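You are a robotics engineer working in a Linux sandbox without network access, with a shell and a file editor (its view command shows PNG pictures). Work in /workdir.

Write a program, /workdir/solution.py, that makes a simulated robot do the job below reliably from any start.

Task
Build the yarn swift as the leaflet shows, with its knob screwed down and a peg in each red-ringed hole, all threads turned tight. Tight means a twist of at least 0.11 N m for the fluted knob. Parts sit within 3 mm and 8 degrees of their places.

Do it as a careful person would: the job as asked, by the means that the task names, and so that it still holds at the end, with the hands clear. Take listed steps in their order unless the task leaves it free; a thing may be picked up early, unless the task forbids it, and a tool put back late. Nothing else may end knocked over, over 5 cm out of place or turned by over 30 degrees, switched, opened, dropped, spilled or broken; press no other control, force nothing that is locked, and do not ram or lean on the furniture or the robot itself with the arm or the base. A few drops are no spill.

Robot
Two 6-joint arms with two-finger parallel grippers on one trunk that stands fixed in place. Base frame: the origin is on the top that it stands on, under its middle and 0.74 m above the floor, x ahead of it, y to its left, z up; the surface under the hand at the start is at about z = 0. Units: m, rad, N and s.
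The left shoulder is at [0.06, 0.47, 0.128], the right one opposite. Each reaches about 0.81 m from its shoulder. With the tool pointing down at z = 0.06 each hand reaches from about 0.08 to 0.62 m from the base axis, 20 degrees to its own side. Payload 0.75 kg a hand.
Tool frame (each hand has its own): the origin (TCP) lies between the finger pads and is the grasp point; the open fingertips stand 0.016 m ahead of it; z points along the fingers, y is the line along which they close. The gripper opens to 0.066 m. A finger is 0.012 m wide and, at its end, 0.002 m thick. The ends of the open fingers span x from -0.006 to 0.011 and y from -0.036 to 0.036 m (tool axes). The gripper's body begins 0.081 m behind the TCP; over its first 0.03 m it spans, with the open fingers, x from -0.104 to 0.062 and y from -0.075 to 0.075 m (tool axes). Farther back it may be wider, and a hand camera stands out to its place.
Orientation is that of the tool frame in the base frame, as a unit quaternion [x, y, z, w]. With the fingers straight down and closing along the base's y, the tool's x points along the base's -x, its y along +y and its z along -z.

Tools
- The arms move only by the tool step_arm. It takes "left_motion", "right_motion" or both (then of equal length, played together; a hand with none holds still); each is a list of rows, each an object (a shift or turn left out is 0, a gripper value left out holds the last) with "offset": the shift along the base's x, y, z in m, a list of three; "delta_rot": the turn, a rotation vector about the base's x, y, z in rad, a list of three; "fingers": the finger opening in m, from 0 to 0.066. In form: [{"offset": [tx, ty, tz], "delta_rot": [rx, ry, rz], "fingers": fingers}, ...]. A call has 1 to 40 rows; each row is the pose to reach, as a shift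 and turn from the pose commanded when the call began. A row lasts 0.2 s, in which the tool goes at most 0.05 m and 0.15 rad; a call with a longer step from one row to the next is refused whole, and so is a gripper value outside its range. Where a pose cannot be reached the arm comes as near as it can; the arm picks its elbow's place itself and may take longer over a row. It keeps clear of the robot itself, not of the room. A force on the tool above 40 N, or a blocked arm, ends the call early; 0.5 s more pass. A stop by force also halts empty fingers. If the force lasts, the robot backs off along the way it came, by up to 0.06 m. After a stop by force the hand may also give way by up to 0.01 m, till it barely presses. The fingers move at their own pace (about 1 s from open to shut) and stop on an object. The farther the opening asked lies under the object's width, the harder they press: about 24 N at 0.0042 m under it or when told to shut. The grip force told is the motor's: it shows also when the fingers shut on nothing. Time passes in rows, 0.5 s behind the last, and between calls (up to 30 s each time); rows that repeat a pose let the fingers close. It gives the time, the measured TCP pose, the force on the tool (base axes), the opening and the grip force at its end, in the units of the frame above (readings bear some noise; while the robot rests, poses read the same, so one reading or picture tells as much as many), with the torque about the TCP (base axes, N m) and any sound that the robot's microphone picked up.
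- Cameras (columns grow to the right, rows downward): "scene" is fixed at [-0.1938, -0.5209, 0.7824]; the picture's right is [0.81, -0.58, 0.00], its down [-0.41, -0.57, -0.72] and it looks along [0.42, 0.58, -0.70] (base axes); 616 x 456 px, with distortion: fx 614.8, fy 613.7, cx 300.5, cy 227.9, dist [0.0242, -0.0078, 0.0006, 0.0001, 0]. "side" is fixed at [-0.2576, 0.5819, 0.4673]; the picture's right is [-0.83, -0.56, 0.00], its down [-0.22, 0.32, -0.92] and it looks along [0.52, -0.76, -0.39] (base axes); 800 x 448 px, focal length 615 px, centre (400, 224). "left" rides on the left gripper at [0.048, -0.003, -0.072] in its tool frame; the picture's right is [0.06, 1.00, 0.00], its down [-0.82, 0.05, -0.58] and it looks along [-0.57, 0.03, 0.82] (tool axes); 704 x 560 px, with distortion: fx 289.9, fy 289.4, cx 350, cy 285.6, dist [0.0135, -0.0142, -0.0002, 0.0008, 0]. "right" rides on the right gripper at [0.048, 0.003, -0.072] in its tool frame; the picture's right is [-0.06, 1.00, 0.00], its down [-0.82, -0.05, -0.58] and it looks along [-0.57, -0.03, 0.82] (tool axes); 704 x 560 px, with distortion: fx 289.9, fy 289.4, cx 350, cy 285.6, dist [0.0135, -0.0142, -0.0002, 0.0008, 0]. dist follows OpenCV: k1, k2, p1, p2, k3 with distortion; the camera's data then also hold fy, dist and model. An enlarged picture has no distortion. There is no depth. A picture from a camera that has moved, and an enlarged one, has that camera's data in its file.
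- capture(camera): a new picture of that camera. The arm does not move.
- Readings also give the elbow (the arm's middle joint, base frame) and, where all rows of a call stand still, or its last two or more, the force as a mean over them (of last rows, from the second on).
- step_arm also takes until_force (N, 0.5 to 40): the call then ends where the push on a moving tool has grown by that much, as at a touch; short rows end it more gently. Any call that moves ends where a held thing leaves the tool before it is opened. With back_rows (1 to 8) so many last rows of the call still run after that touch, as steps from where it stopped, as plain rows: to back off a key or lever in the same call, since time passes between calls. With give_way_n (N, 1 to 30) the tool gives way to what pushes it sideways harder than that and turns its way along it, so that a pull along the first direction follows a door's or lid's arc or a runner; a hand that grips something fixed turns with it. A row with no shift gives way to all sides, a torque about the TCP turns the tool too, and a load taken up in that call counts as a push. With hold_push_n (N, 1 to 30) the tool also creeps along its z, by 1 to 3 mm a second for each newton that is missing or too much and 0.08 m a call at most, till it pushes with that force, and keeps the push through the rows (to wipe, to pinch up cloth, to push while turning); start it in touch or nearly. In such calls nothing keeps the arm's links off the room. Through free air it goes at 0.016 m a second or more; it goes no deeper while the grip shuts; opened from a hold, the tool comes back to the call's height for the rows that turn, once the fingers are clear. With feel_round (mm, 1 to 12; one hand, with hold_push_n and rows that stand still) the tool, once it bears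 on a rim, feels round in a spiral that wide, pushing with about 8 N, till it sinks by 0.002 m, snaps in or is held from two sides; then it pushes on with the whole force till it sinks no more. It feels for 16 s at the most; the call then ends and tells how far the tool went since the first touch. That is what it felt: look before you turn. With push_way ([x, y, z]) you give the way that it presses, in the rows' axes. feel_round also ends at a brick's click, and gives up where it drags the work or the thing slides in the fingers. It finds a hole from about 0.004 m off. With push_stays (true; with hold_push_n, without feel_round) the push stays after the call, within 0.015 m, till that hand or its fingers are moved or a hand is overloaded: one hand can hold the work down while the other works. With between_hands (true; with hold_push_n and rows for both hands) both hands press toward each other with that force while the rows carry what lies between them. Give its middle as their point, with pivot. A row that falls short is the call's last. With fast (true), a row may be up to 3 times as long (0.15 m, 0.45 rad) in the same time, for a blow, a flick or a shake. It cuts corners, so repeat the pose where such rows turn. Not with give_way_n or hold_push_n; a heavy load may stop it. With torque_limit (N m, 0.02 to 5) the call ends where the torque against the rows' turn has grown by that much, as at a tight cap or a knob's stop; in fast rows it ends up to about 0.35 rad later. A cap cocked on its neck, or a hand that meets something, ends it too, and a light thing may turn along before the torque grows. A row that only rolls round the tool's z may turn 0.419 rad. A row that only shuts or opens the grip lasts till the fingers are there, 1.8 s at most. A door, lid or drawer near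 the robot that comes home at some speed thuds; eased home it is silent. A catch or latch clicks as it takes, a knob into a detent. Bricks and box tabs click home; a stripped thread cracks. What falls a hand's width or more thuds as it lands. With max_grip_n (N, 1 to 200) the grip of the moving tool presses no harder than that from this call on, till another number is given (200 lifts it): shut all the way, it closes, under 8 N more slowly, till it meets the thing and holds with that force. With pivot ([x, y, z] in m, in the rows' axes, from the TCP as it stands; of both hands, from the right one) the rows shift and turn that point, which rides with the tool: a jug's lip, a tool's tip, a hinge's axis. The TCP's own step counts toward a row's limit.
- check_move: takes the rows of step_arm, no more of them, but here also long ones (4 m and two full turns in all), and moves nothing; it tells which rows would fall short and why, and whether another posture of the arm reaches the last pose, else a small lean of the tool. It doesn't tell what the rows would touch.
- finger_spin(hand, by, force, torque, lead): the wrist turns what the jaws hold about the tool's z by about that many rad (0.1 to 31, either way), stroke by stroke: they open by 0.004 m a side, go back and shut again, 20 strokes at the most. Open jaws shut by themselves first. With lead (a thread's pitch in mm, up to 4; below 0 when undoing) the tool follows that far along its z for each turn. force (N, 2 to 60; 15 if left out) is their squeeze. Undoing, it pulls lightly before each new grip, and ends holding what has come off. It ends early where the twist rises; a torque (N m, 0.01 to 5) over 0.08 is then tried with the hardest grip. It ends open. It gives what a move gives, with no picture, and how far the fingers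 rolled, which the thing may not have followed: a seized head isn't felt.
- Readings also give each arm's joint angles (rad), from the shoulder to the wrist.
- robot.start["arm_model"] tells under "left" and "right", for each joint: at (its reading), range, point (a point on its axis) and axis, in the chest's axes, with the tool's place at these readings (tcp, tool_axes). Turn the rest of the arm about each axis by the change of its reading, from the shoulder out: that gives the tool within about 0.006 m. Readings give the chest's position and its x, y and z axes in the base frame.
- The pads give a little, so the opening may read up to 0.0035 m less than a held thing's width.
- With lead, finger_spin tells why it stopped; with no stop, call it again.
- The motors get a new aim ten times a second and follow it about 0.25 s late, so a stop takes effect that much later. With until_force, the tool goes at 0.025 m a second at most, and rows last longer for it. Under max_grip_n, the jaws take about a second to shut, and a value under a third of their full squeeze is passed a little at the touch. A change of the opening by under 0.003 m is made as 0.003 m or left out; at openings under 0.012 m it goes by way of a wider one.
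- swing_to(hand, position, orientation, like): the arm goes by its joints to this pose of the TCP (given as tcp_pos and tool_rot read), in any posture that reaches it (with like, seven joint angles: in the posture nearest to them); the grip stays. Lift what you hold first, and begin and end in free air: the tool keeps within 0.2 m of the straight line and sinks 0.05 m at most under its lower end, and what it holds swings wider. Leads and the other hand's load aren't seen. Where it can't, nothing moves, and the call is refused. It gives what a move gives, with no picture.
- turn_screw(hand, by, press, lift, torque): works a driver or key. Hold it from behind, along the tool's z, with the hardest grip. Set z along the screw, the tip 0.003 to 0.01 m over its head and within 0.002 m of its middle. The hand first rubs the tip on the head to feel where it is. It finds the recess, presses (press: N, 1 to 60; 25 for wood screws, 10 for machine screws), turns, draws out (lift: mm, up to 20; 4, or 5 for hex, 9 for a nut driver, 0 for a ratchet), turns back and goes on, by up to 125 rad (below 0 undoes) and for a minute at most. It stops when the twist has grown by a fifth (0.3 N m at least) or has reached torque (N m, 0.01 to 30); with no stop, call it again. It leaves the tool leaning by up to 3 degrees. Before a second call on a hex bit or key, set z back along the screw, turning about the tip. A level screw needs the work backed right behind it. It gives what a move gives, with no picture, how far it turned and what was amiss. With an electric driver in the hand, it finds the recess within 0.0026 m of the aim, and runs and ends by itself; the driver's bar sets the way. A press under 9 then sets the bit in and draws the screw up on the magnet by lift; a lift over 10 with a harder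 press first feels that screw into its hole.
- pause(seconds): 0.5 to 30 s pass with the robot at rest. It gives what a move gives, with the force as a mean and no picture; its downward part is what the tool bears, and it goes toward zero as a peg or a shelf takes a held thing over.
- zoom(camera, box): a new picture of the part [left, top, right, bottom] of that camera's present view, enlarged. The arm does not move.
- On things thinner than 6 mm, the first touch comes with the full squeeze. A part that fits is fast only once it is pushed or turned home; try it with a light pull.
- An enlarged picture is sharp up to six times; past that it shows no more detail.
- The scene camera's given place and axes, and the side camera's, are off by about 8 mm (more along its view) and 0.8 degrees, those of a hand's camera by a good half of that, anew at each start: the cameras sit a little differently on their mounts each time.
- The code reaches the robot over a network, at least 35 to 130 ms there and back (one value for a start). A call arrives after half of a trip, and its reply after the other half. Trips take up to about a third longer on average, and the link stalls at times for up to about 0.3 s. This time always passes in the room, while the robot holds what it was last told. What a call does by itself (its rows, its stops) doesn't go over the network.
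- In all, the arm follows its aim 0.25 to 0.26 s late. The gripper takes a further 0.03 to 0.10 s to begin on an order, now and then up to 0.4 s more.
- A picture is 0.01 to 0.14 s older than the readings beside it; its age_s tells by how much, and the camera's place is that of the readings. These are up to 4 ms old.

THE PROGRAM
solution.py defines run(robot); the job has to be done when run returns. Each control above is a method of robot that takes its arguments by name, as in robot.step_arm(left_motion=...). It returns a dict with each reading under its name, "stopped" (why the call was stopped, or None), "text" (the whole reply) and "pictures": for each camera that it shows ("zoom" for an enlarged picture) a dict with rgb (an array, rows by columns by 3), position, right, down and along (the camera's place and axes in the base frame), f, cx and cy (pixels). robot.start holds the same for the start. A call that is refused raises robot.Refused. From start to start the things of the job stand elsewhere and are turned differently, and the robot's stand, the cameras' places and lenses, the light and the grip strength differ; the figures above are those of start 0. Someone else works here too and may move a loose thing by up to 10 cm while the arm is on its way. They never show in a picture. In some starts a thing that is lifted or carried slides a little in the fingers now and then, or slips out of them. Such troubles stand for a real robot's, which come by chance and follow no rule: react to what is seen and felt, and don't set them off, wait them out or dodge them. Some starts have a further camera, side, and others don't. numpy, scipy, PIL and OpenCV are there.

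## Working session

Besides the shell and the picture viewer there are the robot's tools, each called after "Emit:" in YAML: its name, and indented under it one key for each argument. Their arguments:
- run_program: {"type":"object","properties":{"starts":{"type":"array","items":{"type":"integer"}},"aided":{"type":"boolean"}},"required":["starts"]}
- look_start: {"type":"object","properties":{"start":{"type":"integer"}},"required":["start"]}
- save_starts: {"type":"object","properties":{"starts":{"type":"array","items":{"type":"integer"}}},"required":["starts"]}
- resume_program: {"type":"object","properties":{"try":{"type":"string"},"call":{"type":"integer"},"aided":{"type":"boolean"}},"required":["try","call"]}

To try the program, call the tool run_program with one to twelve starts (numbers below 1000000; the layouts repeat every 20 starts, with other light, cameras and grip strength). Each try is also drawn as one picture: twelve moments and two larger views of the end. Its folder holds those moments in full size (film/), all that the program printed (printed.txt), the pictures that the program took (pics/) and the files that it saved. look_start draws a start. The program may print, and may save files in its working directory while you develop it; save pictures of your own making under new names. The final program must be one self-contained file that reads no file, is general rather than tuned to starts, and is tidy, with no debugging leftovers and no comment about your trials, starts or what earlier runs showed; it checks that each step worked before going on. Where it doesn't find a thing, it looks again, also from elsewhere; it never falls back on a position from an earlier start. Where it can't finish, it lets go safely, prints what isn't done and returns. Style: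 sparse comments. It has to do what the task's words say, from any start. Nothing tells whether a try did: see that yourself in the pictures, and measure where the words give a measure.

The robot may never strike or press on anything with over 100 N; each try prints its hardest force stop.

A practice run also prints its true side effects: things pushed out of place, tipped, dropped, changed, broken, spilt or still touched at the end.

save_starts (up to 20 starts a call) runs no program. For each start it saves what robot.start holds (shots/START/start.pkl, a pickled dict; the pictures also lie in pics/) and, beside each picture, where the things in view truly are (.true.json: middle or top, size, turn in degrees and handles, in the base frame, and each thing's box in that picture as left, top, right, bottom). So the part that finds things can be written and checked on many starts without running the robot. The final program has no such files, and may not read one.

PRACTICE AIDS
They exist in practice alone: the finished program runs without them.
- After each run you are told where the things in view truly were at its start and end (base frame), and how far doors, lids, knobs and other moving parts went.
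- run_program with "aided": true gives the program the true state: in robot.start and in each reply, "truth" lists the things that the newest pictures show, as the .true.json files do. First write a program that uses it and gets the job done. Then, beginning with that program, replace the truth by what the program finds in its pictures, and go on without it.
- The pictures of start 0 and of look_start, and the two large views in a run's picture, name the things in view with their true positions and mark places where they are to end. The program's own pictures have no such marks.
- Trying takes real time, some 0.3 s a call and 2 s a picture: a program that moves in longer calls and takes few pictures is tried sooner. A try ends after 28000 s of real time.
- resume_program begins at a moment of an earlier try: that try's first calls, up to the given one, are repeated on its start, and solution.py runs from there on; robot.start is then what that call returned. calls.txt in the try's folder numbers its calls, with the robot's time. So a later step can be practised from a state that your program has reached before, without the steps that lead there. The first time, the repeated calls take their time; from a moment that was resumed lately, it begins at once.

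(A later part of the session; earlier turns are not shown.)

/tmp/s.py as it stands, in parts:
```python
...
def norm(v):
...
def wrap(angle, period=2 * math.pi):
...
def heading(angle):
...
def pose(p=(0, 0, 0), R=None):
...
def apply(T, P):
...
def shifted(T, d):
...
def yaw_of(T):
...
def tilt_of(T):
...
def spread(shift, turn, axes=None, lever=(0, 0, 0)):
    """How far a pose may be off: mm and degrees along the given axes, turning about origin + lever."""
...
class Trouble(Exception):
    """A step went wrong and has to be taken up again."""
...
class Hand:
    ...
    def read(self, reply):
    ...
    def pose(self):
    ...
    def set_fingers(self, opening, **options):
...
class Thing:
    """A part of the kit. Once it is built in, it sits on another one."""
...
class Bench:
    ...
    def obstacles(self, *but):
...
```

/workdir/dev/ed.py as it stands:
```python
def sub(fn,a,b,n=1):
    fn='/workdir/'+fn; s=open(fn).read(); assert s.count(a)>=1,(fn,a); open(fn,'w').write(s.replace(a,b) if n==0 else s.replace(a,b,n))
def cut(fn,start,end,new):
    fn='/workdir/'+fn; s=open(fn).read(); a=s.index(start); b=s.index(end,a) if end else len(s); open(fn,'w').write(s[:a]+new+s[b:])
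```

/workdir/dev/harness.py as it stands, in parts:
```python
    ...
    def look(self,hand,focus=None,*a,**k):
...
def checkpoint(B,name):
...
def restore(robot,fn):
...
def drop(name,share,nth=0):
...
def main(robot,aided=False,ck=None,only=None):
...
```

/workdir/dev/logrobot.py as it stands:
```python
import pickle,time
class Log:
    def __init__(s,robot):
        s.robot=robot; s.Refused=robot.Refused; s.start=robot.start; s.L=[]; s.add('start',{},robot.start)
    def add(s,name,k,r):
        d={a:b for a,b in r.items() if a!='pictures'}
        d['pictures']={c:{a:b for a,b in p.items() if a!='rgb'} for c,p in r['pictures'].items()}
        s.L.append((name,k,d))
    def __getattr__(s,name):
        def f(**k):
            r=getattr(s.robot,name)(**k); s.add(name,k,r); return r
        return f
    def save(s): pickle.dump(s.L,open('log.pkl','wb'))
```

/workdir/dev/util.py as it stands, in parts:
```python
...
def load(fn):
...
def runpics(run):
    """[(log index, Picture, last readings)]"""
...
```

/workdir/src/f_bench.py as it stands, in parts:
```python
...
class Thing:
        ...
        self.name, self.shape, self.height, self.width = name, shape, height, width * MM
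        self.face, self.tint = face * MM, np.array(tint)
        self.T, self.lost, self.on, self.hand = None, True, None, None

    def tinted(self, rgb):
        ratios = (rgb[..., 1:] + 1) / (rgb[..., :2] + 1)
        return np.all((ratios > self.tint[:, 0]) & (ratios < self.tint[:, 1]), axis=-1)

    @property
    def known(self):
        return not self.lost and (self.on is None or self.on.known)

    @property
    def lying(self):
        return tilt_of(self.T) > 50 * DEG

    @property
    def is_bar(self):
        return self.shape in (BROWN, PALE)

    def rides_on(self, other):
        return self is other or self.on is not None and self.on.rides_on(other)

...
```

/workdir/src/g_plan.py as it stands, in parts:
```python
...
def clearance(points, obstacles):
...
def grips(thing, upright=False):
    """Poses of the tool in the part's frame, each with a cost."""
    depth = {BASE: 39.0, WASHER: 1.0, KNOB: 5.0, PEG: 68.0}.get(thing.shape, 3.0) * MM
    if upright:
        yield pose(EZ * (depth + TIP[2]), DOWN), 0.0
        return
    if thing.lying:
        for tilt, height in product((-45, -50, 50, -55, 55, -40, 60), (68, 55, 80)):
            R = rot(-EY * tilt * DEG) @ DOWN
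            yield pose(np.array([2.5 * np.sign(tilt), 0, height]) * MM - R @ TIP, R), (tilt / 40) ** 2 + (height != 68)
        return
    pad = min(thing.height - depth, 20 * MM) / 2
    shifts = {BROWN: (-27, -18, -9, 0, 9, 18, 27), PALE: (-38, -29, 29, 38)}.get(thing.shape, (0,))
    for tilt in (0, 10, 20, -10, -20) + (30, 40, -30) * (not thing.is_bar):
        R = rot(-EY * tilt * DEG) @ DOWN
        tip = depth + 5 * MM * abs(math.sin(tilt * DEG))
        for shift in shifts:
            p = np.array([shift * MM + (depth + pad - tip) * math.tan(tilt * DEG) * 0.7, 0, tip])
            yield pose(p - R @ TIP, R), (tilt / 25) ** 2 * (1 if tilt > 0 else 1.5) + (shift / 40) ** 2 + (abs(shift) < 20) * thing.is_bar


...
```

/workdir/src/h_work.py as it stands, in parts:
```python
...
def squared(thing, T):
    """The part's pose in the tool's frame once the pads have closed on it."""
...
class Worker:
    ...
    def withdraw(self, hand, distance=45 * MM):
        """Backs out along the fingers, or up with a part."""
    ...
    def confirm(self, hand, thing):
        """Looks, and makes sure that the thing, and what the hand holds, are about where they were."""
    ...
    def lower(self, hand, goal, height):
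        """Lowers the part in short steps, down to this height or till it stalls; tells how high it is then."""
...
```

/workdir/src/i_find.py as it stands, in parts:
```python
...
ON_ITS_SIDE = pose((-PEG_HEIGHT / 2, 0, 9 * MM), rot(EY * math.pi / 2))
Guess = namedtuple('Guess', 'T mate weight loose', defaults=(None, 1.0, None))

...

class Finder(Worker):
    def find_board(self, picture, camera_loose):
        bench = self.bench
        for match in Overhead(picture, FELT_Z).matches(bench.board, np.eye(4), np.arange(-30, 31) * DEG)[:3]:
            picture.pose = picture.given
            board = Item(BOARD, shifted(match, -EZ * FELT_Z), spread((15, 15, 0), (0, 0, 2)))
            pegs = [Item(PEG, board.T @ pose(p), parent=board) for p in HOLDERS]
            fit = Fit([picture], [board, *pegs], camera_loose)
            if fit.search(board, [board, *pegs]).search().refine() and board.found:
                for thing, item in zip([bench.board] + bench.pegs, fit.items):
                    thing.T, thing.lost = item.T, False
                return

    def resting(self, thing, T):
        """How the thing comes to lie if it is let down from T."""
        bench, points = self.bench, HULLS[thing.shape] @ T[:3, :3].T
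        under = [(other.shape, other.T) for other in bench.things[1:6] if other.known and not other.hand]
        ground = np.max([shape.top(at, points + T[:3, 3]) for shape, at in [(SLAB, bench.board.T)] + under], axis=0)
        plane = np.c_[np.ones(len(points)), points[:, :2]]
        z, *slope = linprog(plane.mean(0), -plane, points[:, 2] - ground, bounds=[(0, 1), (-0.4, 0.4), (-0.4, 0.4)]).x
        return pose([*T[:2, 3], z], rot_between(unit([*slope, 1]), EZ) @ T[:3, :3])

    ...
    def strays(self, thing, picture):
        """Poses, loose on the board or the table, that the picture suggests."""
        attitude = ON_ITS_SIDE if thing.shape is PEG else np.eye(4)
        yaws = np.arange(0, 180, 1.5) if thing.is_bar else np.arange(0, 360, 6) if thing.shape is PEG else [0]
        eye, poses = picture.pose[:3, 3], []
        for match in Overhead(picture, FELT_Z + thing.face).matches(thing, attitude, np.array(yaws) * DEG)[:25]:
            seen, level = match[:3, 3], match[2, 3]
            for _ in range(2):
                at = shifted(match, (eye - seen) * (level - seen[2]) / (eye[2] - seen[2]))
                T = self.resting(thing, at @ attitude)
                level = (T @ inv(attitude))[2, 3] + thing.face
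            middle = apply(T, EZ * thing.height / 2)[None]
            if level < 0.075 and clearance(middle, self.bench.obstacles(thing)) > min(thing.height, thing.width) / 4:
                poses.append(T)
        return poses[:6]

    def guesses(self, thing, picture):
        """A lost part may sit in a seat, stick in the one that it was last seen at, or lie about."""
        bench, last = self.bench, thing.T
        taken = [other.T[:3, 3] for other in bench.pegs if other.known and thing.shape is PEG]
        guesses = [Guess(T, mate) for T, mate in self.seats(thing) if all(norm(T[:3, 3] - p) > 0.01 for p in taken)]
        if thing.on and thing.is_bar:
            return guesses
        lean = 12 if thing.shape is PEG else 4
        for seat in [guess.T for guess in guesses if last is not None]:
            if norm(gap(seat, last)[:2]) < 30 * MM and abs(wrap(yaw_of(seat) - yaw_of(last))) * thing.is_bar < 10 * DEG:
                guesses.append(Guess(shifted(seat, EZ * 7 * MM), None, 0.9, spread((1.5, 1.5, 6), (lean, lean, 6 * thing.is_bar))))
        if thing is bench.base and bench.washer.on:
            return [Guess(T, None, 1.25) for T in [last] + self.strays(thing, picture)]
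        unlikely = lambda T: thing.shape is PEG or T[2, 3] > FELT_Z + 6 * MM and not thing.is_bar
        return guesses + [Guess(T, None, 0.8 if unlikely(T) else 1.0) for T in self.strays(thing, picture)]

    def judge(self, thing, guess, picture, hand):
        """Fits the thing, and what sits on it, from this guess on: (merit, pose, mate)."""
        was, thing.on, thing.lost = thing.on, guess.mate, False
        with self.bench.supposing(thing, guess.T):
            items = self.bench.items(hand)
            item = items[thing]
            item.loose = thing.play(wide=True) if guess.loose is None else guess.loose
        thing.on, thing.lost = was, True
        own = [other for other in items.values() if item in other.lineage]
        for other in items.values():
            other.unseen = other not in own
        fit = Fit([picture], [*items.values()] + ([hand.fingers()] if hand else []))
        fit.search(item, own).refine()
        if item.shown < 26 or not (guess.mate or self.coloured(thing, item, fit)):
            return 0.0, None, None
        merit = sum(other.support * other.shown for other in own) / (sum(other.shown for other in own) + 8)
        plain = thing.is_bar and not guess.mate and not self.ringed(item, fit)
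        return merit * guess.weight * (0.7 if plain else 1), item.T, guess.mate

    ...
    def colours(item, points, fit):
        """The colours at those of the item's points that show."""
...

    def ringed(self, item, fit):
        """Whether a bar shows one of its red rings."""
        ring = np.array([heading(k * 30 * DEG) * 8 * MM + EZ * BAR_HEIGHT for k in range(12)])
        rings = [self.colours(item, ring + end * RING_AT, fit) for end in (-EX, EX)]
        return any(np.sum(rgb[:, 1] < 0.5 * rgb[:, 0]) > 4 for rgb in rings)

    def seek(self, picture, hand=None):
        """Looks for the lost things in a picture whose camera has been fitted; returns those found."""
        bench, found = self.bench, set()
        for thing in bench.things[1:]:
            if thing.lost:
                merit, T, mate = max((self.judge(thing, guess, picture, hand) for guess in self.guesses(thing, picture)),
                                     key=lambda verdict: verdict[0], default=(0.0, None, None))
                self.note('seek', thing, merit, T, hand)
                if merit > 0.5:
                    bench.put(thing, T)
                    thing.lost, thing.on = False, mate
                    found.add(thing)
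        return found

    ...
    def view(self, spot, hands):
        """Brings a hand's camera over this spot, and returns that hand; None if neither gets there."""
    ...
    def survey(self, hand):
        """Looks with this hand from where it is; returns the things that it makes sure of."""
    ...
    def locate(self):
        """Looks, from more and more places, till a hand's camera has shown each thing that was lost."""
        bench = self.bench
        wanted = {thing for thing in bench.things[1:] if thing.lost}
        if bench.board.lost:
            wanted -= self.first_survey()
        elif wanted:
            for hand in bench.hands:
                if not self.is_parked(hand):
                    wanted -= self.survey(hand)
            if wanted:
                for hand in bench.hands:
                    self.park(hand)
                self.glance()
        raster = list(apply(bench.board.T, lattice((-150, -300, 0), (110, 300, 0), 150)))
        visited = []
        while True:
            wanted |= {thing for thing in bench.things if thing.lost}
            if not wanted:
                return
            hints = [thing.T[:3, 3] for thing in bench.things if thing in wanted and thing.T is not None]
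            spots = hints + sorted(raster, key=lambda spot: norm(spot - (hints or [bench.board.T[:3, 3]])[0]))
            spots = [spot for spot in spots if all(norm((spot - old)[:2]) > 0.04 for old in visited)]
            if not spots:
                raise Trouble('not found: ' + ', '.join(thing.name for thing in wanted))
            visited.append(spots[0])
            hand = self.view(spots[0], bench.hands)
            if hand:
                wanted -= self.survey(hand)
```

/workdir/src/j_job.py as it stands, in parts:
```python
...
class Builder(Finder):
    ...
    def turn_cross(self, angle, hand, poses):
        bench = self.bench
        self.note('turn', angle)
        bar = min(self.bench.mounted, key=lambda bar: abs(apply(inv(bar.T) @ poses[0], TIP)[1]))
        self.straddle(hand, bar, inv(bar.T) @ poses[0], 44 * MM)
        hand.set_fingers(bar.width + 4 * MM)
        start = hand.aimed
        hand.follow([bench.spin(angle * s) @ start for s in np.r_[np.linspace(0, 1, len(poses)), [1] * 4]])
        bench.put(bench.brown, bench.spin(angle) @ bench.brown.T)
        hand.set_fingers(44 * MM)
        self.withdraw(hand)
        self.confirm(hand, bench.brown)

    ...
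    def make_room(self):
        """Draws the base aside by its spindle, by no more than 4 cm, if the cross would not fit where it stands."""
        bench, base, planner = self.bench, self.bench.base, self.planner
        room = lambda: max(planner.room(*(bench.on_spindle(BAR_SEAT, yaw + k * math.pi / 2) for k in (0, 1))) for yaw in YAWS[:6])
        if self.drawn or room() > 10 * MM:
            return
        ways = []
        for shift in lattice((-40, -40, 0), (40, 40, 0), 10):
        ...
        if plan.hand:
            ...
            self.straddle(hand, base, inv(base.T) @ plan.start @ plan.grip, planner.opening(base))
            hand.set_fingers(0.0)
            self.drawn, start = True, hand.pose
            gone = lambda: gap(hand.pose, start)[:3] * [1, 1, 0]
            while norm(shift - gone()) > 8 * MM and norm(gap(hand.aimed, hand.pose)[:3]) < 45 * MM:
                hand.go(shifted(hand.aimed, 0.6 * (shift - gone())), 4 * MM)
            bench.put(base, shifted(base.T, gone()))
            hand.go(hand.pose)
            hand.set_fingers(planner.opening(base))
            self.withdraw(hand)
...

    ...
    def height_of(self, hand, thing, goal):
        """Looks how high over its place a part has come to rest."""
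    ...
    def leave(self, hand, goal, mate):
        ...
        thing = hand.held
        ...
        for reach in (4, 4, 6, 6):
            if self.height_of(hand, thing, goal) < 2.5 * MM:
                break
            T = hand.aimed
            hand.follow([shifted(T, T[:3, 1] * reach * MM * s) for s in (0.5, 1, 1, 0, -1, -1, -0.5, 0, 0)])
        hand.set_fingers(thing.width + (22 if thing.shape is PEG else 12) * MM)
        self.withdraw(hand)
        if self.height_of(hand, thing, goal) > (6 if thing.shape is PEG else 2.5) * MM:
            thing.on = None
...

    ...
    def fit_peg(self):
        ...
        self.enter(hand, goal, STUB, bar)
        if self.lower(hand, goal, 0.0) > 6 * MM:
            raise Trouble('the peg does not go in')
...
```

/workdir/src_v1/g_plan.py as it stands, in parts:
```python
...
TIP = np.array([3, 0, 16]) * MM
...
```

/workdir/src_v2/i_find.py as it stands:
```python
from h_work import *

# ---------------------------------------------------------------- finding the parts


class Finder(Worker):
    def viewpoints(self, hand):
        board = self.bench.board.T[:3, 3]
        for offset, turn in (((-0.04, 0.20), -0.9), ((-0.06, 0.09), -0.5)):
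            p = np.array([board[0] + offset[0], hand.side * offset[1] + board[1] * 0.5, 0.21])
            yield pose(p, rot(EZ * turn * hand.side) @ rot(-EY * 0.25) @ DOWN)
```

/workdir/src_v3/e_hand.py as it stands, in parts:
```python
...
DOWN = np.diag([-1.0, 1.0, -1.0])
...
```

```bash
cd /workdir; cat >> dev/harness.py <<'E'
def inject():
    import fcntl
    with open('/tmp/inject.txt','r+') as f:
        fcntl.flock(f,fcntl.LOCK_EX); lines=f.read().split('\n'); f.seek(0); f.write('\n'.join(lines[1:])); f.truncate()
    print('inject:',lines[0]); exec(lines[0])
E
cat > solution.py <<'E'
import sys; sys.path[:0]=['/workdir/src','/workdir/dev']
from harness import *
def run(robot):
    inject(); main(robot)
E
cat > /tmp/inject.txt <<'E'
drop('peg',0.2,0); drop('knob',0.3,0)
drop('peg',0.45,1); drop('washer',0.5,0)
drop('peg',0.15,2); drop('brown',0.45,0)
drop('peg',0.6,0); drop('pale',0.45,0)
drop('peg',0.3,3); drop('knob',0.55,0)
drop('peg',0.3,1); drop('pale',0.65,0); drop('washer',0.25,0)
E
```

```text
(no output)
```

Emit:
run_program:
  starts: [120,121,122,123,106,109]

```text
start 120: the program ran to its end; ended at 765 s after 391 calls; force stops 0; side effects: none; picture: runs/032_start120/film.png
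truly, at the start (base frame, m): swift base middle [0.25, 0.0, 0.044], turned -90.0 degrees; thick bearing washer middle [0.247, 0.104, 0.013], turned 97.0 degrees; brown swift arm middle [0.135, 0.0, 0.017], turned -90.0 degrees; pale swift arm middle [0.36, -0.042, 0.017], turned 93.0 degrees; skein peg middle [0.295, -0.23, 0.063], turned -90.0 degrees; skein peg middle [0.295, 0.23, 0.063], turned -90.0 degrees; skein peg middle [0.205, -0.23, 0.063], turned -90.0 degrees; skein peg middle [0.205, 0.23, 0.063], turned -90.0 degrees; fluted knob middle [0.285, -0.157, 0.02], turned 104.0 degrees
truly, at the end (base frame, m): swift base middle [0.25, 0.0, 0.044], turned -90.0 degrees; thick bearing washer middle [0.25, 0.0, 0.047], turned 113.0 degrees; brown swift arm middle [0.25, 0.0, 0.059], turned -104.0 degrees; pale swift arm middle [0.251, 0.0, 0.059], turned -15.0 degrees; skein peg middle [0.22, -0.122, 0.105], turned -60.0 degrees; skein peg middle [0.131, 0.032, 0.107], turned -120.0 degrees; skein peg middle [0.372, -0.033, 0.103], turned -72.0 degrees; skein peg middle [0.281, 0.121, 0.105], turned -90.0 degrees; fluted knob middle [0.25, 0.0, 0.079], turned 160.0 degrees
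truly, parts that move: door lever turns from 0 (shut) to 40 (open) degrees: -0 at the start, -0 to -0 on the way, -0 at the end
inject: drop('peg',0.2,0); drop('knob',0.3,0)
washer l c4 t0 @22: 33 21 10 4 2 r-0 r-0
brown r c4 t0 @54: 25 20 16 r0 r1
pale r c2 t10 @82: 19 16 11 8 r-1 r-0
knob r c4 t0 @113: DROP z94 ![slipped L43] {kno r0.54 [280, -132, 9]}
knob r c4 t0 @131: grip [-2.   0.1] 0 10 9 k8.2 k7.4 k6.5 k5.6 k4.5 k3.3 k2.4 ~19 ~18 ~16 ~19 ~17 ~20 ~42
peg r c0 t10 @232: DROP z84 ![slipped L62] {peg r0.81 [205, -227, 11]}
peg r c0 t10 @250: 11 5 1 r0 r-0
peg l c0 t0 @278: 11 6 3 0 r1 r1
peg l c0 t0 @307: 13 13 13 13 13 13 12 6 1 r-0 r1
peg r c0 t0 @363: 11 6 0 r-1 r-1
left: 0 calls 392

start 121: the program ran to its end; ended at 847 s after 440 calls; force stops 0; side effects: none; picture: runs/032_start121/film.png
truly, at the start (base frame, m): swift base middle [0.35, 0.05, 0.044], turned -90.0 degrees; thick bearing washer middle [0.367, 0.236, 0.013], turned 152.0 degrees; brown swift arm middle [0.206, 0.037, 0.017], turned -102.0 degrees; pale swift arm middle [0.475, 0.05, 0.017], turned -90.0 degrees; skein peg middle [0.395, -0.18, 0.063], turned -90.0 degrees; skein peg middle [0.395, 0.28, 0.063], turned -90.0 degrees; skein peg middle [0.305, -0.18, 0.063], turned -90.0 degrees; skein peg middle [0.305, 0.28, 0.063], turned -90.0 degrees; fluted knob middle [0.411, -0.11, 0.02], turned 135.0 degrees; green felt board middle [0.36, 0.05, 0.013], turned -90.0 degrees; swift leaflet middle [0.63, 0.05, 0.133], turned -90.0 degrees
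truly, at the end (base frame, m): swift base middle [0.35, 0.051, 0.044], turned -90.0 degrees; thick bearing washer middle [0.349, 0.051, 0.047], turned -8.0 degrees; brown swift arm middle [0.349, 0.05, 0.059], turned -77.0 degrees; pale swift arm middle [0.349, 0.05, 0.059], turned 12.0 degrees; skein peg middle [0.226, 0.024, 0.105], turned -61.0 degrees; skein peg middle [0.471, 0.077, 0.105], turned -104.0 degrees; skein peg middle [0.377, -0.072, 0.105], turned -90.0 degrees; skein peg middle [0.322, 0.172, 0.105], turned 21.0 degrees; fluted knob middle [0.35, 0.051, 0.079], turned -123.0 degrees
inject: drop('peg',0.3,3); drop('knob',0.55,0)
{pal l0.37 [475, 303, 9]} {pal l0.93 [481, 53, 9]}
washer l c6 t10 @21: 34 25 10 5 2 r-0 r-0
brown l c3 t0 @52: 26 23 19 17 r0 r0
pale l c2 t10 @81: 16 11 9 r-1 r-1
knob r c2 t10 @108: DROP z92 ![slipped L43] {kno r0.58 [315, -76, 9]} TURN15
knob r c0 t10 @139: 15 3 0
knob l c4 t0 @160: grip [-2.8  0.4] 1 10 8 k8.2 k7.3 k6.4 k5.2 k4.3 k3.5 k2.2 ~14 ~20 ~16 ~15 ~17 ~21 ~18 ~18 ~18 ~19 ~41
peg l c1 t20 @274: 11 5 2 -0 r0 r1
peg r c0 t10 @303: 12 10 4 0 r-1 r1
peg r c0 t10 @331: 11 8 2 0 r0 r1
peg l c0 t0 @358: DROP z83 ![slipped L105] {peg l0.33 [454, 78, 53]} {peg F0.48 [388, -46, 54]} {peg F0.37 [519, -215, 13]} {peg l0.55 [313, 304, 22]}
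peg l c10 t60 @381: <slid [2, 0, -2] [0, 1, 0] L110> <slid [-1, 0, 8] [0, -17, 0] L112> <slid [-2, 0, 2] [0, -2, 0] L113> 13 13 13 13 11 6 1 r-0 r0
left: 0 calls 441

start 122: the program ran to its end; ended at 845 s after 430 calls; force stops 0; side effects: none; picture: runs/032_start122/film.png
truly, at the start (base frame, m): swift base middle [0.35, 0.0, 0.044], turned -90.0 degrees; thick bearing washer middle [0.345, 0.183, 0.013], turned -17.0 degrees; brown swift arm middle [0.235, 0.0, 0.017], turned -90.0 degrees; pale swift arm middle [0.475, 0.0, 0.017], turned -90.0 degrees; skein peg middle [0.395, -0.23, 0.063], turned -90.0 degrees; skein peg middle [0.395, 0.23, 0.063], turned -90.0 degrees; skein peg middle [0.305, -0.23, 0.063], turned -90.0 degrees; skein peg middle [0.305, 0.23, 0.063], turned -90.0 degrees; fluted knob middle [0.39, -0.108, 0.02], turned -112.0 degrees; green felt board middle [0.36, 0.0, 0.013], turned -90.0 degrees; swift leaflet middle [0.63, 0.0, 0.133], turned -90.0 degrees
truly, at the end (base frame, m): swift base middle [0.35, -0.002, 0.044], turned -90.0 degrees; thick bearing washer middle [0.349, -0.002, 0.047], turned 142.0 degrees; brown swift arm middle [0.349, -0.001, 0.059], turned -106.0 degrees; pale swift arm middle [0.349, -0.001, 0.059], turned -17.0 degrees; skein peg middle [0.316, -0.122, 0.105], turned -61.0 degrees; skein peg middle [0.23, 0.034, 0.105], turned -99.0 degrees; skein peg middle [0.469, -0.037, 0.105], turned -91.0 degrees; skein peg middle [0.383, 0.119, 0.105], turned -78.0 degrees; fluted knob middle [0.35, -0.002, 0.079], turned -9.0 degrees
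inject: drop('peg',0.15,2); drop('brown',0.45,0)
{bro l0.59 [256, -2, 10]}
washer l c6 t10 @15: 33 25 25 r-0 r-1
brown r c4 t10 @47: DROP z96 ![slipped L17] {bro r0.92 [244, -2, 10]}
brown r c7 t20 @66: 25 21 17 r0 r0
pale l c2 t20 @93: 19 16 10 8 r-1 r-1
knob r c5 t0 @132: <slid [-3, 0, 0] [0, -1, 0] L44> grip [-4.3 -0.4] 1 15 3 -0 ![the knob sits askew in the fingers L49]
knob r c5 t0 @157: grip [-0.6 -0.2] 1 9 k8.3 k7.3 k6.6 k5.4 k4.5 k3.3 k2.3 ~15 ~16 ~18 ~18 ~20 ~16 ~18 ~26
peg r c1 t30 @278: 10 7 1 r0 r0
peg l c0 t0 @309: 10 7 2 0 r0 r1
peg l c0 t0 @348: DROP z59 ![slipped L89] {peg l0.74 [302, 230, 11]}
peg r c0 t0 @363: 11 7 2 -0 r0 r0
peg l c0 t0 @394: 13 7 4 0 r0 r1
left: 0 calls 431

start 123: the program ran to its end; ended at 840 s after 412 calls; force stops 0; side effects: none; picture: runs/032_start123/film.png
truly, at the start (base frame, m): swift base middle [0.342, 0.068, 0.044], turned -90.0 degrees; thick bearing washer middle [0.372, 0.255, 0.013], turned -96.0 degrees; brown swift arm middle [0.184, -0.056, 0.017], turned -79.0 degrees; pale swift arm middle [0.467, 0.069, 0.017], turned -90.0 degrees; skein peg middle [0.387, -0.162, 0.063], turned -90.0 degrees; skein peg middle [0.386, 0.298, 0.063], turned -90.0 degrees; skein peg middle [0.297, -0.162, 0.063], turned -90.0 degrees; skein peg middle [0.296, 0.298, 0.063], turned -90.0 degrees; fluted knob middle [0.379, -0.112, 0.02], turned 172.0 degrees; green felt board middle [0.352, 0.068, 0.013], turned -90.0 degrees; swift leaflet middle [0.63, 0.05, 0.133], turned -90.0 degrees
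truly, at the end (base frame, m): swift base middle [0.341, 0.07, 0.044], turned -90.0 degrees; thick bearing washer middle [0.342, 0.07, 0.047], turned -142.0 degrees; brown swift arm middle [0.341, 0.069, 0.059], turned -107.0 degrees; pale swift arm middle [0.341, 0.069, 0.059], turned -17.0 degrees; skein peg middle [0.305, -0.051, 0.105], turned -75.0 degrees; skein peg middle [0.221, 0.106, 0.103], turned -135.0 degrees; skein peg middle [0.46, 0.032, 0.107], turned -147.0 degrees; skein peg middle [0.377, 0.189, 0.105], turned -90.0 degrees; fluted knob middle [0.341, 0.07, 0.079], turned -159.0 degrees
inject: drop('peg',0.45,1); drop('washer',0.5,0)
{bas F0.55 [327, 50, 9]}
washer l c6 t10 @15: DROP z109 ![slipped L7] {was l0.76 [358, 171, 9]}
washer l c4 t0 @32: 33 20 8 3 1 r-0 r-0
brown l c4 t0 @61: 25 20 17 r17 r-0 r0
pale l c1 t10 @86: 16 12 8 r-1 r-1
knob r c2 t10 @116: 15 3 -0
knob l c3 t0 @136: grip [-0.9  0. ] 1 9 k8.2 k7.2 k6.3 k5.4 k4.1 k3.0 k2.2 ~19 ~15 ~17 ~15 ~16 ~11 ~26
peg r c3 t40 @226: 14 13 11 10 ![the peg does not go in L74] DROP z92 ![slipped L74] {peg r0.38 [459, 31, 52]} {peg F0.52 [454, -74, 16]}
peg l c0 t0 @279: 13 8 4 2 0 r0 r0
peg l c0 t0 @313: 11 7 1 r-0 r1
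peg r c0 t0 @336: 11 6 2 0 r-0 r-2
peg r c6 t55 @364: 12 12 10 6 2 1 r1 r2
left: 0 calls 413

start 106: the program ran to its end; ended at 889 s after 469 calls; force stops 0; side effects: none; picture: runs/032_start106/film.png
truly, at the start (base frame, m): swift base middle [0.3, 0.05, 0.044], turned -90.0 degrees; thick bearing washer middle [0.349, 0.221, 0.013], turned 142.0 degrees; brown swift arm middle [0.144, 0.007, 0.017], turned -70.0 degrees; pale swift arm middle [0.425, 0.05, 0.017], turned -90.0 degrees; skein peg middle [0.345, -0.18, 0.063], turned -90.0 degrees; skein peg middle [0.345, 0.28, 0.063], turned -90.0 degrees; skein peg middle [0.255, -0.18, 0.063], turned -90.0 degrees; skein peg middle [0.255, 0.28, 0.063], turned -90.0 degrees; fluted knob middle [0.374, -0.079, 0.02], turned 12.0 degrees; green felt board middle [0.31, 0.05, 0.013], turned -90.0 degrees; swift leaflet middle [0.581, 0.047, 0.133], turned -90.0 degrees
truly, at the end (base frame, m): swift base middle [0.299, 0.052, 0.044], turned -91.0 degrees; thick bearing washer middle [0.3, 0.052, 0.047], turned -7.0 degrees; brown swift arm middle [0.299, 0.052, 0.059], turned -95.0 degrees; pale swift arm middle [0.299, 0.052, 0.059], turned -4.0 degrees; skein peg middle [0.174, 0.062, 0.103], turned -34.0 degrees; skein peg middle [0.423, 0.042, 0.107], turned -157.0 degrees; skein peg middle [0.288, -0.073, 0.105], turned -87.0 degrees; skein peg middle [0.31, 0.177, 0.105], turned -90.0 degrees; fluted knob middle [0.299, 0.052, 0.079], turned 40.0 degrees
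inject: drop('peg',0.3,1); drop('pale',0.65,0); drop('washer',0.25,0)
washer l c5 t10 @23: DROP z92 ![slipped L9] {was l0.77 [352, 211, 9]}
washer l c4 t0 @40: 34 32 25 10 5 1 r-0 r-0
brown l c3 t0 @73: <slid [0, 0, 4] [0, -3, 0] L27> 25 20 17 r17 r-0 r0
pale l c1 t10 @103: DROP z89 ![slipped L37] {pal l0.58 [348, 56, 56]}
pale l c4 t20 @119: 16 12 7 r-1 r-1
knob r c1 t0 @145: 15 3 -0
knob l c3 t0 @165: <slid [-3, 0, 0] [0, -1, 0] L59> grip [-5.5  0.4] 1 15 3 -0 ![the knob sits askew in the fingers L64]
knob l c3 t0 @190: grip [-0.9  0.1] 1 9 k8.4 k7.4 k6.3 k5.4 k4.3 k3.1 ~2 ~-2 ~2 ~0 ~0 k2.2 ~14 ~15 ~18 ~21
peg l c1 t20 @288: <slid [-3, 0, 1] [0, -3, 0] L82> 11 8 7 ![the peg does not go in L87] DROP z95 ![slipped L87] {peg l0.64 [411, 85, 19]}
peg l c7 t60 @323: 14 14 11 7 3 0 r0 r0
peg r c0 t10 @363: 12 7 3 1 r1 r1
peg l c0 t0 @398: 12 7 3 1 r0 r1
peg r c0 t0 @426: 13 12 11 6 2 -0 r-0 r-0
left: 0 calls 470

start 109: the program ran to its end; ended at 1207 s after 568 calls; force stops 0; side effects: none; picture: runs/032_start109/film.png
truly, at the start (base frame, m): swift base middle [0.35, 0.05, 0.044], turned -90.0 degrees; thick bearing washer middle [0.41, 0.155, 0.013], turned -175.0 degrees; brown swift arm middle [0.204, -0.019, 0.017], turned 93.0 degrees; pale swift arm middle [0.475, 0.05, 0.017], turned -90.0 degrees; skein peg middle [0.395, -0.18, 0.063], turned -90.0 degrees; skein peg middle [0.395, 0.28, 0.063], turned -90.0 degrees; skein peg middle [0.305, -0.18, 0.063], turned -90.0 degrees; skein peg middle [0.305, 0.28, 0.063], turned -90.0 degrees; fluted knob middle [0.414, -0.079, 0.02], turned 161.0 degrees; green felt board middle [0.36, 0.05, 0.013], turned -90.0 degrees; swift leaflet middle [0.635, 0.058, 0.133], turned -90.0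 degrees
truly, at the end (base frame, m): swift base middle [0.349, 0.05, 0.044], turned -90.0 degrees; thick bearing washer middle [0.349, 0.051, 0.047], turned 168.0 degrees; brown swift arm middle [0.349, 0.051, 0.059], turned 107.0 degrees; pale swift arm middle [0.349, 0.051, 0.059], turned 18.0 degrees; skein peg middle [0.385, -0.069, 0.105], turned -77.0 degrees; skein peg middle [0.427, 0.11, 0.029], turned -89.0 degrees; skein peg middle [0.229, 0.011, 0.103], turned -38.0 degrees; skein peg middle [0.313, 0.171, 0.105], turned -77.0 degrees; fluted knob middle [0.349, 0.05, 0.079], turned -158.0 degrees
inject: drop('peg',0.6,0); drop('pale',0.45,0)
washer l c4 t0 @17: 34 31 25 8 3 0 r0 r0
brown l c2 t0 @50: 24 20 16 r-0 r0
pale l c2 t10 @74: DROP z87 ![slipped L30] {pal l0.66 [437, 56, 9]} TURN15
pale l c7 t10 @102: 19 18 12 8 r-1 r-1 TURN-15
knob r c2 t10 @141: 17 4 -0
knob l c5 t0 @162: grip [ 1. -0.] 0 9 k8.1 k7.1 k6.2 k5.1 k4.2 k3.1 k2.1 ~11 ~16 ~17 ~18 ~16 ~16 ~30
peg l c1 t20 @265: DROP z81 ![slipped L73] {peg l0.37 [508, 173, 40]} {peg F0.45 [472, 60, 51]} {peg F0.31 [250, 39, 52]} {peg l0.41 [369, -107, 53]} {peg l0.48 [525, 162, 14]} {peg l0.51 [525, -62, 15]}
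peg r c0 t10 @292: 12 10 7 3 2 r2 r3
peg l c0 t0 @321: 13 13 14 13 13 13 13 11 6 2 0 r0 r1
peg r c0 t0 @389: 11 6 1 r0 r-1 TURN15 ![the peg is out of reach L128] ![the peg is out of reach L128] {peg l0.67 [228, 11, 52]}
peg l c0 t0 @443: 11 6 1 r0 r0 ![the peg is out of reach L143] ![the peg is out of reach L147] ![the peg is out of reach L151] ![the peg is out of reach L155] ![the peg is out of reach L159] ![the peg is out of reach L163] ![the peg is out of reach L167] ![the peg is out of reach L171] ![Not done: a peg in a red-ringed hole L171]
left: 1 calls 569
```

```bash
cd /workdir; sed -n '73,86p' runs/032_start109/looks.txt | cut -c1-150; python mont.py /tmp/m.png 3 0.7 runs/032_start109/look07[4-9].jpg
```

```text
look73 @275 l d=0.5mm 0.1deg boa:0.96/64 bas:0.94/67 bro:0.93/100 pal:1.00/18 *^peg:0.78/92
look74 @282 l d=1.0mm 0.1deg boa:0.99/119 bas:0.48/80 bro:0.93/142 pal:0.99/132 kno:0.89/59 peg:0.77/46
look75 @288 l d=0.6mm 0.1deg boa:0.96/86 bas:0.69/95 bro:0.93/155 pal:1.00/79 kno:0.90/61 peg:0.86/29
look76 @290 l d=1.0mm 0.2deg boa:0.98/87 bas:0.65/35 pal:0.95/103
look77 @292 l d=0.7mm 0.2deg boa:1.00/131 bas:0.69/55 bro:0.71/148 pal:0.97/150 kno:0.74/23 peg:0.82/56
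look78 @296 r d=1.6mm 0.3deg boa:0.92/119 bas:0.87/30 bro:0.77/78 pal:0.90/102 peg:0.49/41 *peg:0.85/61
look79 @298 r d=0.4mm 0.2deg boa:0.97/115 bas:0.89/28 bro:0.78/81 pal:0.89/87 peg:0.45/40 *peg:0.64/74
look80 @302 r d=0.5mm 0.2deg boa:0.97/101 pal:0.81/37 peg:0.55/22 *^peg:0.57/86
look81 @304 r d=1.4mm 0.3deg boa:0.85/60 bas:0.91/104 bro:0.77/57 *pal:0.78/203 kno:0.86/63 peg:0.75/53 ^peg:0.79/86
look82 @306 r d=0.6mm 0.1deg boa:0.90/60 bas:0.89/102 bro:0.70/47 *pal:0.78/185 kno:0.74/58 peg:0.75/55 ^peg:0.79/86
look83 @308 r d=0.3mm 0.1deg boa:0.92/60 bas:0.91/101 bro:0.74/42 pal:0.75/172 kno:0.85/52 peg:0.74/55 ^peg:0.79/86
look84 @310 r d=0.3mm 0.0deg boa:0.92/66 bas:0.91/97 bro:0.70/40 pal:0.70/170 kno:0.76/50 peg:0.80/56 ^peg:0.81/86
look85 @312 r d=0.2mm 0.1deg boa:0.91/68 bas:0.92/98 bro:0.78/41 pal:0.66/165 kno:0.85/47 peg:0.85/56 ^peg:0.81/87
look86 @314 r d=0.3mm 0.1deg boa:0.92/69 bas:0.92/95 bro:0.72/40 pal:0.70/157 kno:0.83/42 peg:0.85/56 ^peg:0.86/87
```

View /tmp/m.png

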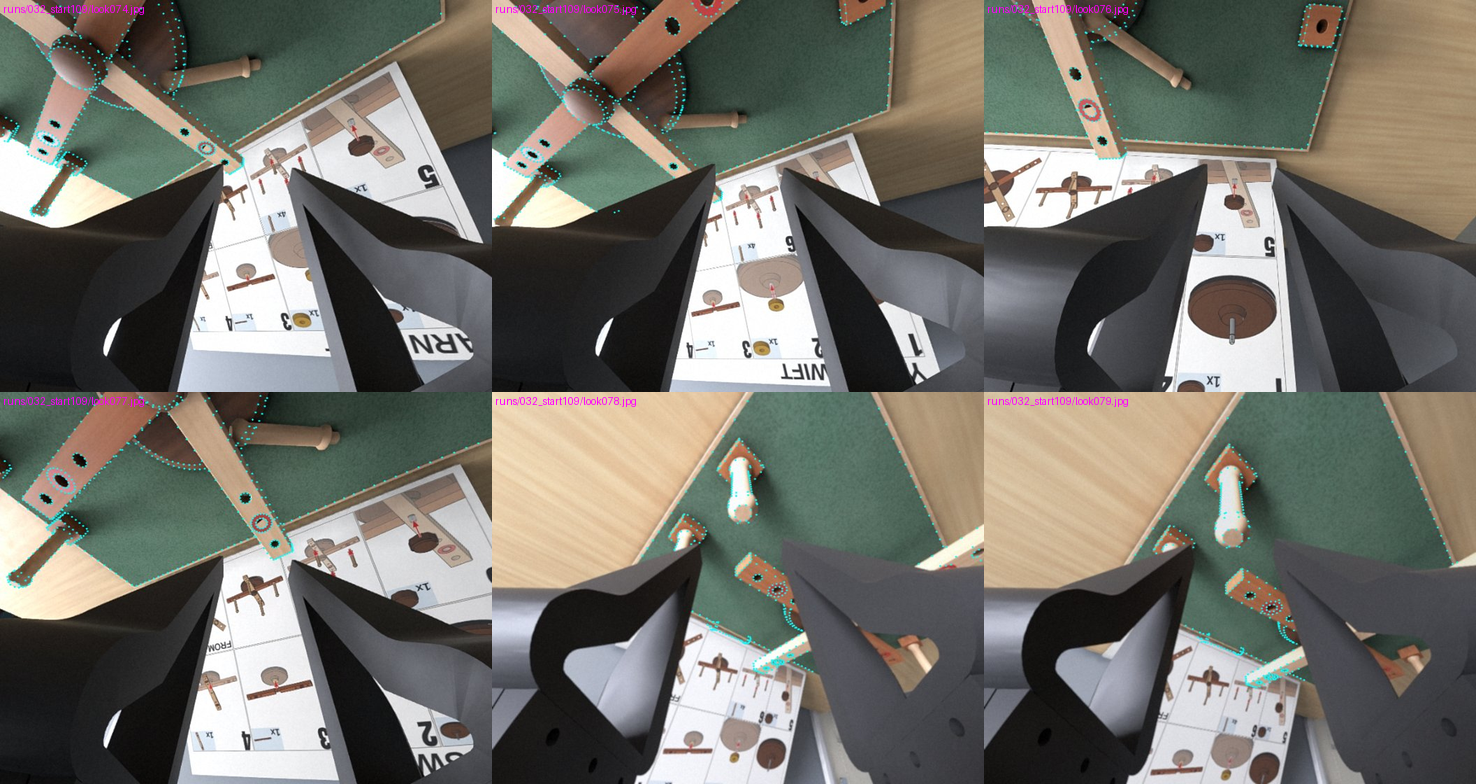

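```bash
cd /workdir/dev; cat > sk.py <<'E'
"""sk.py run ck n name: seeks in the n hand pictures after a checkpoint."""
from harness import *
run,c,n=sys.argv[1],int(sys.argv[2]),int(sys.argv[3])
class Fake: Refused=KeyError; L=[]
B=restore(Fake(),f'{run}/c{c}.ck'); b=B.bench
for h in b.hands:
    if h.held: t=h.held; t.lost=True; t.hand=h.held=None
t=[t for t in b.things if t.lost][0]; T0=t.T; k=0
for i,fn,kw,last in runpics(run):
    cam=fn[:-4].split('_')[-1]
    if i>c and cam in('left','right') and k<n:
        k+=1; h=b.hands[cam=='right']; h.read(last); pic=load(fn); b.look(h,picture=pic)
        out=[]
        for g in B.guesses(t,pic):
            m,T,mate=B.judge(t,g,pic,h); mid=lambda T:(apply(T,EZ*t.height/2)/MM).round().astype(int).tolist()
            if m>0.25: out.append((round(float(m),2),mid(g.T),mid(T),round(tilt_of(T)/DEG)))
        print(i,cam,sorted(out)[::-1][:4])
E
ls ../runs/032_start109/*.ck | xargs -n1 basename | tr '\n' ' '; python sk.py ../runs/032_start109 280 4 2>&1 | tail
```

```text
c131.ck c17.ck c265.ck c278.ck c292.ck c321.ck c389.ck c415.ck c427.ck c430.ck c443.ck c475.ck c488.ck c50.ck c501.ck c514.ck c527.ck c540.ck c553.ck c566.ck c74.ck c86.ck c90.ck Traceback (most recent call last):
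  File "/workdir/dev/sk.py", line 5, in <module>
    B=restore(Fake(),f'{run}/c{c}.ck'); b=B.bench
  File "/workdir/dev/harness.py", line 82, in restore
    return U(open(fn,'rb')).load()
             ~~~~^^^^^^^^^
FileNotFoundError: [Errno 2] No such file or directory: '../runs/032_start109/c280.ck'
```

```bash
cd /workdir/dev; python sk.py ../runs/032_start109 278 4 2>&1 | tail
cat > /tmp/e.py <<'E'
import sys; sys.path.insert(0,'/workdir/dev')
from ed import *
F='src/i_find.py'
sub(F,'''    def resting(self, thing, T):
        """How the thing comes to lie if it is let down from T."""''','''    def resting(self, thing, T, under_cross=False):
        """How the thing comes to lie if it is let down from T."""''')
sub(F,'''for other in bench.things[1:6] if other.known and not other.hand]''','''for other in bench.things[1:6]
                 if other.known and not other.hand and not (under_cross and other.on)]''')
cut(F,"            seen, level = match","    def guesses",'''            for under_cross in (False, True)[:1 + bool(self.bench.mounted)]:
                seen, level = match[:3, 3], match[2, 3]
                for _ in range(2):
                    at = shifted(match, (eye - seen) * (level - seen[2]) / (eye[2] - seen[2]))
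                    T = self.resting(thing, at @ attitude, under_cross)
                    level = (T @ inv(attitude))[2, 3] + thing.face
                free = clearance(apply(T, EZ * thing.height / 2)[None], self.bench.obstacles(thing))
                if level < 0.085 and free > min(thing.height, thing.width) / 4 and all(norm(gap(T, P)) > MM for P in poses):
                    poses.append(T)
        return poses[:8]

''')
E
python /tmp/e.py;  python sk.py ../runs/032_start109 278 4 2>&1 | tail
```

```text
282 left [(0.37, [525, 196, 13], [524, 191, 12], 90), (0.37, [494, 118, 53], [501, 124, 52], 76), (0.27, [355, -47, 105], [351, -47, 105], 0)]
288 left [(0.41, [359, -106, 105], [369, -107, 105], 0), (0.36, [523, 214, 13], [523, 212, 13], 91), (0.35, [523, 157, 13], [523, 157, 13], 92), (0.34, [523, 198, 13], [523, 200, 13], 91)]
290 left [(0.48, [526, 210, 13], [525, 214, 15], 89), (0.45, [526, 119, 13], [525, 119, 14], 89), (0.41, [526, 149, 13], [525, 149, 14], 90), (0.36, [528, -58, 13], [526, -57, 13], 89)]
292 left [(0.51, [525, -16, 13], [525, -10, 13], 93), (0.43, [501, 123, 53], [499, 124, 54], 74), (0.41, [501, 25, 58], [496, 18, 58], 71), (0.4, [355, -46, 105], [362, -42, 105], 2)]
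282 left [(0.44, [525, 94, 13], [525, 99, 12], 90), (0.37, [525, 196, 13], [524, 191, 12], 90), (0.37, [494, 118, 53], [501, 124, 52], 76), (0.29, [525, 113, 13], [524, 124, 12], 89)]
288 left [(0.6, [417, 118, 28], [425, 108, 29], 78), (0.41, [523, 117, 13], [523, 117, 13], 91), (0.41, [359, -106, 105], [369, -107, 105], 0), (0.36, [523, 214, 13], [523, 212, 13], 91)]
290 left [(0.53, [526, 103, 13], [526, 105, 15], 87), (0.48, [526, 210, 13], [525, 214, 15], 89), (0.46, [526, 239, 13], [525, 229, 14], 91), (0.45, [526, 119, 13], [525, 119, 14], 89)]
292 left [(0.51, [525, -16, 13], [525, -10, 13], 93), (0.44, [525, 122, 13], [524, 119, 13], 91), (0.43, [501, 123, 53], [499, 124, 54], 74), (0.41, [501, 25, 58], [496, 18, 58], 71)]
```

```bash
cd /workdir/dev; cat > /tmp/e.py <<'E'
import sys; sys.path.insert(0,'/workdir/dev')
from ed import *
F='src/i_find.py'
cut(F,"    def ringed(self","    def seek(self",'''    def marked(self, thing, item, fit):
        """What tells a part from a mere strip of wood: a bar's red rings, a lying peg's ends."""
        if thing.is_bar:
            ring = np.array([heading(k * 30 * DEG) * 8 * MM + EZ * BAR_HEIGHT for k in range(12)])
            rings = [self.colours(item, ring + end * RING_AT, fit) for end in (-EX, EX)]
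            return any(np.sum(rgb[:, 1] < 0.5 * rgb[:, 0]) > 4 for rgb in rings)
        if thing.shape is PEG and tilt_of(item.T) > 50 * DEG:
            shaft, *beyond = (self.colours(item, np.outer(z, EZ * MM), fit) for z in (range(30, 90, 6), (-12, -18), (119, 125)))
            return all(norm(rgb.mean(0) - shaft.mean(0)) > 0.2 * norm(shaft.mean(0)) for rgb in beyond if len(rgb))
        return True

''')
sub(F,'''        plain = thing.is_bar and not guess.mate and not self.ringed(item, fit)
        return merit * guess.weight * (0.7 if plain else 1), item.T, guess.mate''','''        seated = guess.loose is None or abs(item.T[2, 3] - guess.T[2, 3]) < thing.slack and tilt_of(item.T) < 6 * DEG
        weight = guess.weight * (1 if guess.mate or self.marked(thing, item, fit) else 0.7)
        return merit * weight, item.T, guess.mate if seated else None''')
cut(F,"        for seat in [guess.T","        if thing is bench.base and",'''        for T, mate, *_ in guesses[:] if last is not None else []:
            if norm(gap(T, last)[:2]) < 30 * MM and abs(wrap(yaw_of(T) - yaw_of(last))) * thing.is_bar < 10 * DEG:
                guesses.append(Guess(T, mate, 0.9, spread((1.5, 1.5, 11), (lean, lean, 6 * thing.is_bar))))
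''')
sub(F,'''        unlikely = lambda T: thing.shape is PEG or T[2, 3] > FELT_Z + 6 * MM and not thing.is_bar
        return guesses + [Guess(T, None, 0.8 if unlikely(T) else 1.0) for T in self.strays(thing, picture)]''',
'''        strays = self.strays(thing, picture)
        if thing.shape is PEG:
            return guesses + [Guess(T @ turn, None, 0.9) for T in strays for turn in (np.eye(4), END_FOR_END)]
        return guesses + [Guess(T, None, 1.0 if thing.is_bar or T[2, 3] < FELT_Z + 6 * MM else 0.8) for T in strays]''')
sub(F,"Guess = named","END_FOR_END = pose(EZ * PEG_HEIGHT, DOWN)\nGuess = named")
sub(F,"return poses[:8]","return poses[:16 if thing.shape is PEG else 8]")
sub(F,"np.array(yaws) * DEG)[:25]","np.array(yaws) * DEG)[:40]")
F='src/f_bench.py'
sub(F,'''    def rides_on(self''','''    @property
    def slack(self):
        """How high over its place it may seem to be when it is home."""
        return (6 if self.shape in (PEG, KNOB) else 2.5) * MM

    def rides_on(self''')
F='src/j_job.py'
sub(F,"> (6 if thing.shape is PEG else 2.5) * MM:","> thing.slack:")
E
python /tmp/e.py;  time python sk.py ../runs/032_start109 278 4 2>&1 | tail; for r in 121 123 106; do ls ../runs/032_start$r/*.ck | xargs -n1 basename | tr '\n' ' '; echo; done
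```

```text
282 left [(0.7, [428, 106, 26], [425, 108, 29], 77), (0.68, [422, 116, 27], [425, 108, 29], 76), (0.61, [428, 106, 26], [421, 100, 29], 100), (0.6, [422, 116, 27], [421, 100, 29], 103)]
288 left [(0.68, [429, 106, 26], [426, 108, 28], 78), (0.68, [417, 118, 28], [425, 108, 29], 78), (0.65, [417, 118, 28], [422, 101, 30], 100), (0.61, [429, 106, 26], [422, 100, 28], 99)]
290 left [(0.69, [425, 114, 27], [425, 108, 29], 74), (0.68, [426, 104, 28], [425, 108, 29], 75), (0.64, [425, 114, 27], [421, 101, 29], 102), (0.63, [426, 104, 28], [421, 101, 29], 104)]
292 left [(0.72, [428, 109, 27], [425, 109, 29], 73), (0.61, [428, 109, 27], [422, 103, 30], 108), (0.57, [525, -16, 13], [525, -10, 13], 93), (0.56, [425, 112, 44], [419, 102, 42], 114)]
c108.ck c122.ck c126.ck c21.ck c274.ck c303.ck c331.ck c358.ck c371.ck c381.ck c52.ck c81.ck 
c116.ck c15.ck c226.ck c265.ck c267.ck c270.ck c279.ck c28.ck c313.ck c32.ck c336.ck c364.ck c61.ck c86.ck 
c103.ck c115.ck c119.ck c145.ck c187.ck c190.ck c23.ck c288.ck c316.ck c318.ck c321.ck c323.ck c36.ck c363.ck c398.ck c40.ck c426.ck c73.ck 
real	0m9.502s
user	0m16.121s
sys	0m0.166s
```

```bash
cd /workdir/dev; cat > /tmp/e.py <<'E'
import sys; sys.path.insert(0,'/workdir/dev')
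from ed import *
F='src/i_find.py'
sub(F,'''class Finder(Worker):
''','''class Finder(Worker):
    def __init__(self, robot):
        super().__init__(robot)
        self.wary = True

''')
sub(F,'''        strays = self.strays(thing, picture)
        if thing.shape is PEG:
            return guesses + [Guess(T @ turn, None, 0.9) for T in strays for turn in (np.eye(4), END_FOR_END)]
        return guesses + [Guess(T, None, 1.0 if thing.is_bar or T[2, 3] < FELT_Z + 6 * MM else 0.8) for T in strays]''',
'''        for T in self.strays(thing, picture):
            unlikely = thing.shape is PEG or T[2, 3] > FELT_Z + 6 * MM and not thing.is_bar
            weight = (0.8 if self.wary else 0.95) if unlikely or thing.is_bar else 1.0
            guesses += [Guess(T, None, weight)] + [Guess(T @ END_FOR_END, None, weight)] * (thing.shape is PEG)
        return guesses''')
sub(F,'''        bench = self.bench
        wanted = {thing for thing in bench.things[1:] if thing.lost}''','''        bench, self.wary = self.bench, True
        wanted = {thing for thing in bench.things[1:] if thing.lost}''')
cut(F,"            if not spots:\n",None,'''            if spots:
                visited.append(spots[0])
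                hand = self.view(spots[0], bench.hands)
                wanted -= self.survey(hand) if hand else set()
            elif self.wary:
                self.wary, visited = False, []
            else:
                raise Trouble('not found: ' + ', '.join(thing.name for thing in wanted))
''')
F='src/h_work.py'
sub(F,'''        hand.set_fingers(0.0)
        hand.held, hand.grip, thing.hand, thing.on = thing, squared(thing, inv(hand.pose) @ thing.T @ turn), hand, None
        thing.T = hand.pose @ hand.grip
        if not hand.grips:
            raise Trouble(f'the fingers have missed the {thing.name}')
        self.withdraw(hand, 25 * MM)
        self.confirm(hand, thing)
''','''        self.grasp(hand, thing, thing.T @ turn)
        self.withdraw(hand, 25 * MM)
        self.confirm(hand, thing)

    @staticmethod
    def grasp(hand, thing, T):
        hand.set_fingers(0.0)
        hand.held, hand.grip, thing.hand, thing.on = thing, squared(thing, inv(hand.pose) @ T), hand, None
        thing.T = hand.pose @ hand.grip
        if not hand.grips:
            raise Trouble(f'the fingers have missed the {thing.name}')
''')
F='src/j_job.py'
sub(F,'''            if self.height_of(hand, thing, goal) < 2.5 * MM:
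                break
''','''            height = self.height_of(hand, thing, goal)
            if height < 2.5 * MM:
                break
''')
sub(F,'''        hand.set_fingers(thing.width + (22 if''','''        if thing.shape is PEG and height > thing.slack:
            self.grasp(hand, thing, thing.T)
            raise Trouble('the peg hangs in its hole')
        hand.set_fingers(thing.width + (22 if''')
sub(F,"        if self.lower(hand, goal, 0.0) > 6 * MM:","        if self.lower(hand, goal, 0.0) > 5 * MM and self.lower(hand, goal, 0.0) > 9 * MM:")
F='src/g_plan.py'
sub(F,"yield pose(EZ * (depth + TIP[2]), DOWN), 0.0","yield pose([1.2 * MM, 0, depth + TIP[2]], DOWN), 0.0")
E
python /tmp/e.py; python - <<'E'
import sys; sys.path[:0]=['/workdir/src']
from j_job import *
print(inv(next(grips(Thing('k',KNOB,0.021,35,18,((0,1),(0,1))),True))[0])[:3,3])
E
cat > /tmp/inject.txt <<'E'
drop('peg',0.6,0); drop('peg',0.5,3)
drop('peg',0.7,1); drop('knob',0.7,0)
drop('peg',0.4,0); drop('brown',0.65,0)
drop('peg',0.55,2); drop('washer',0.7,0)
drop('peg',0.35,1); drop('knob',0.45,0); drop('pale',0.55,0)
drop('peg',0.45,0); drop('peg',0.4,2)
pass
pass
E
```

```text
[0.0012 0.     0.021 ]
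```

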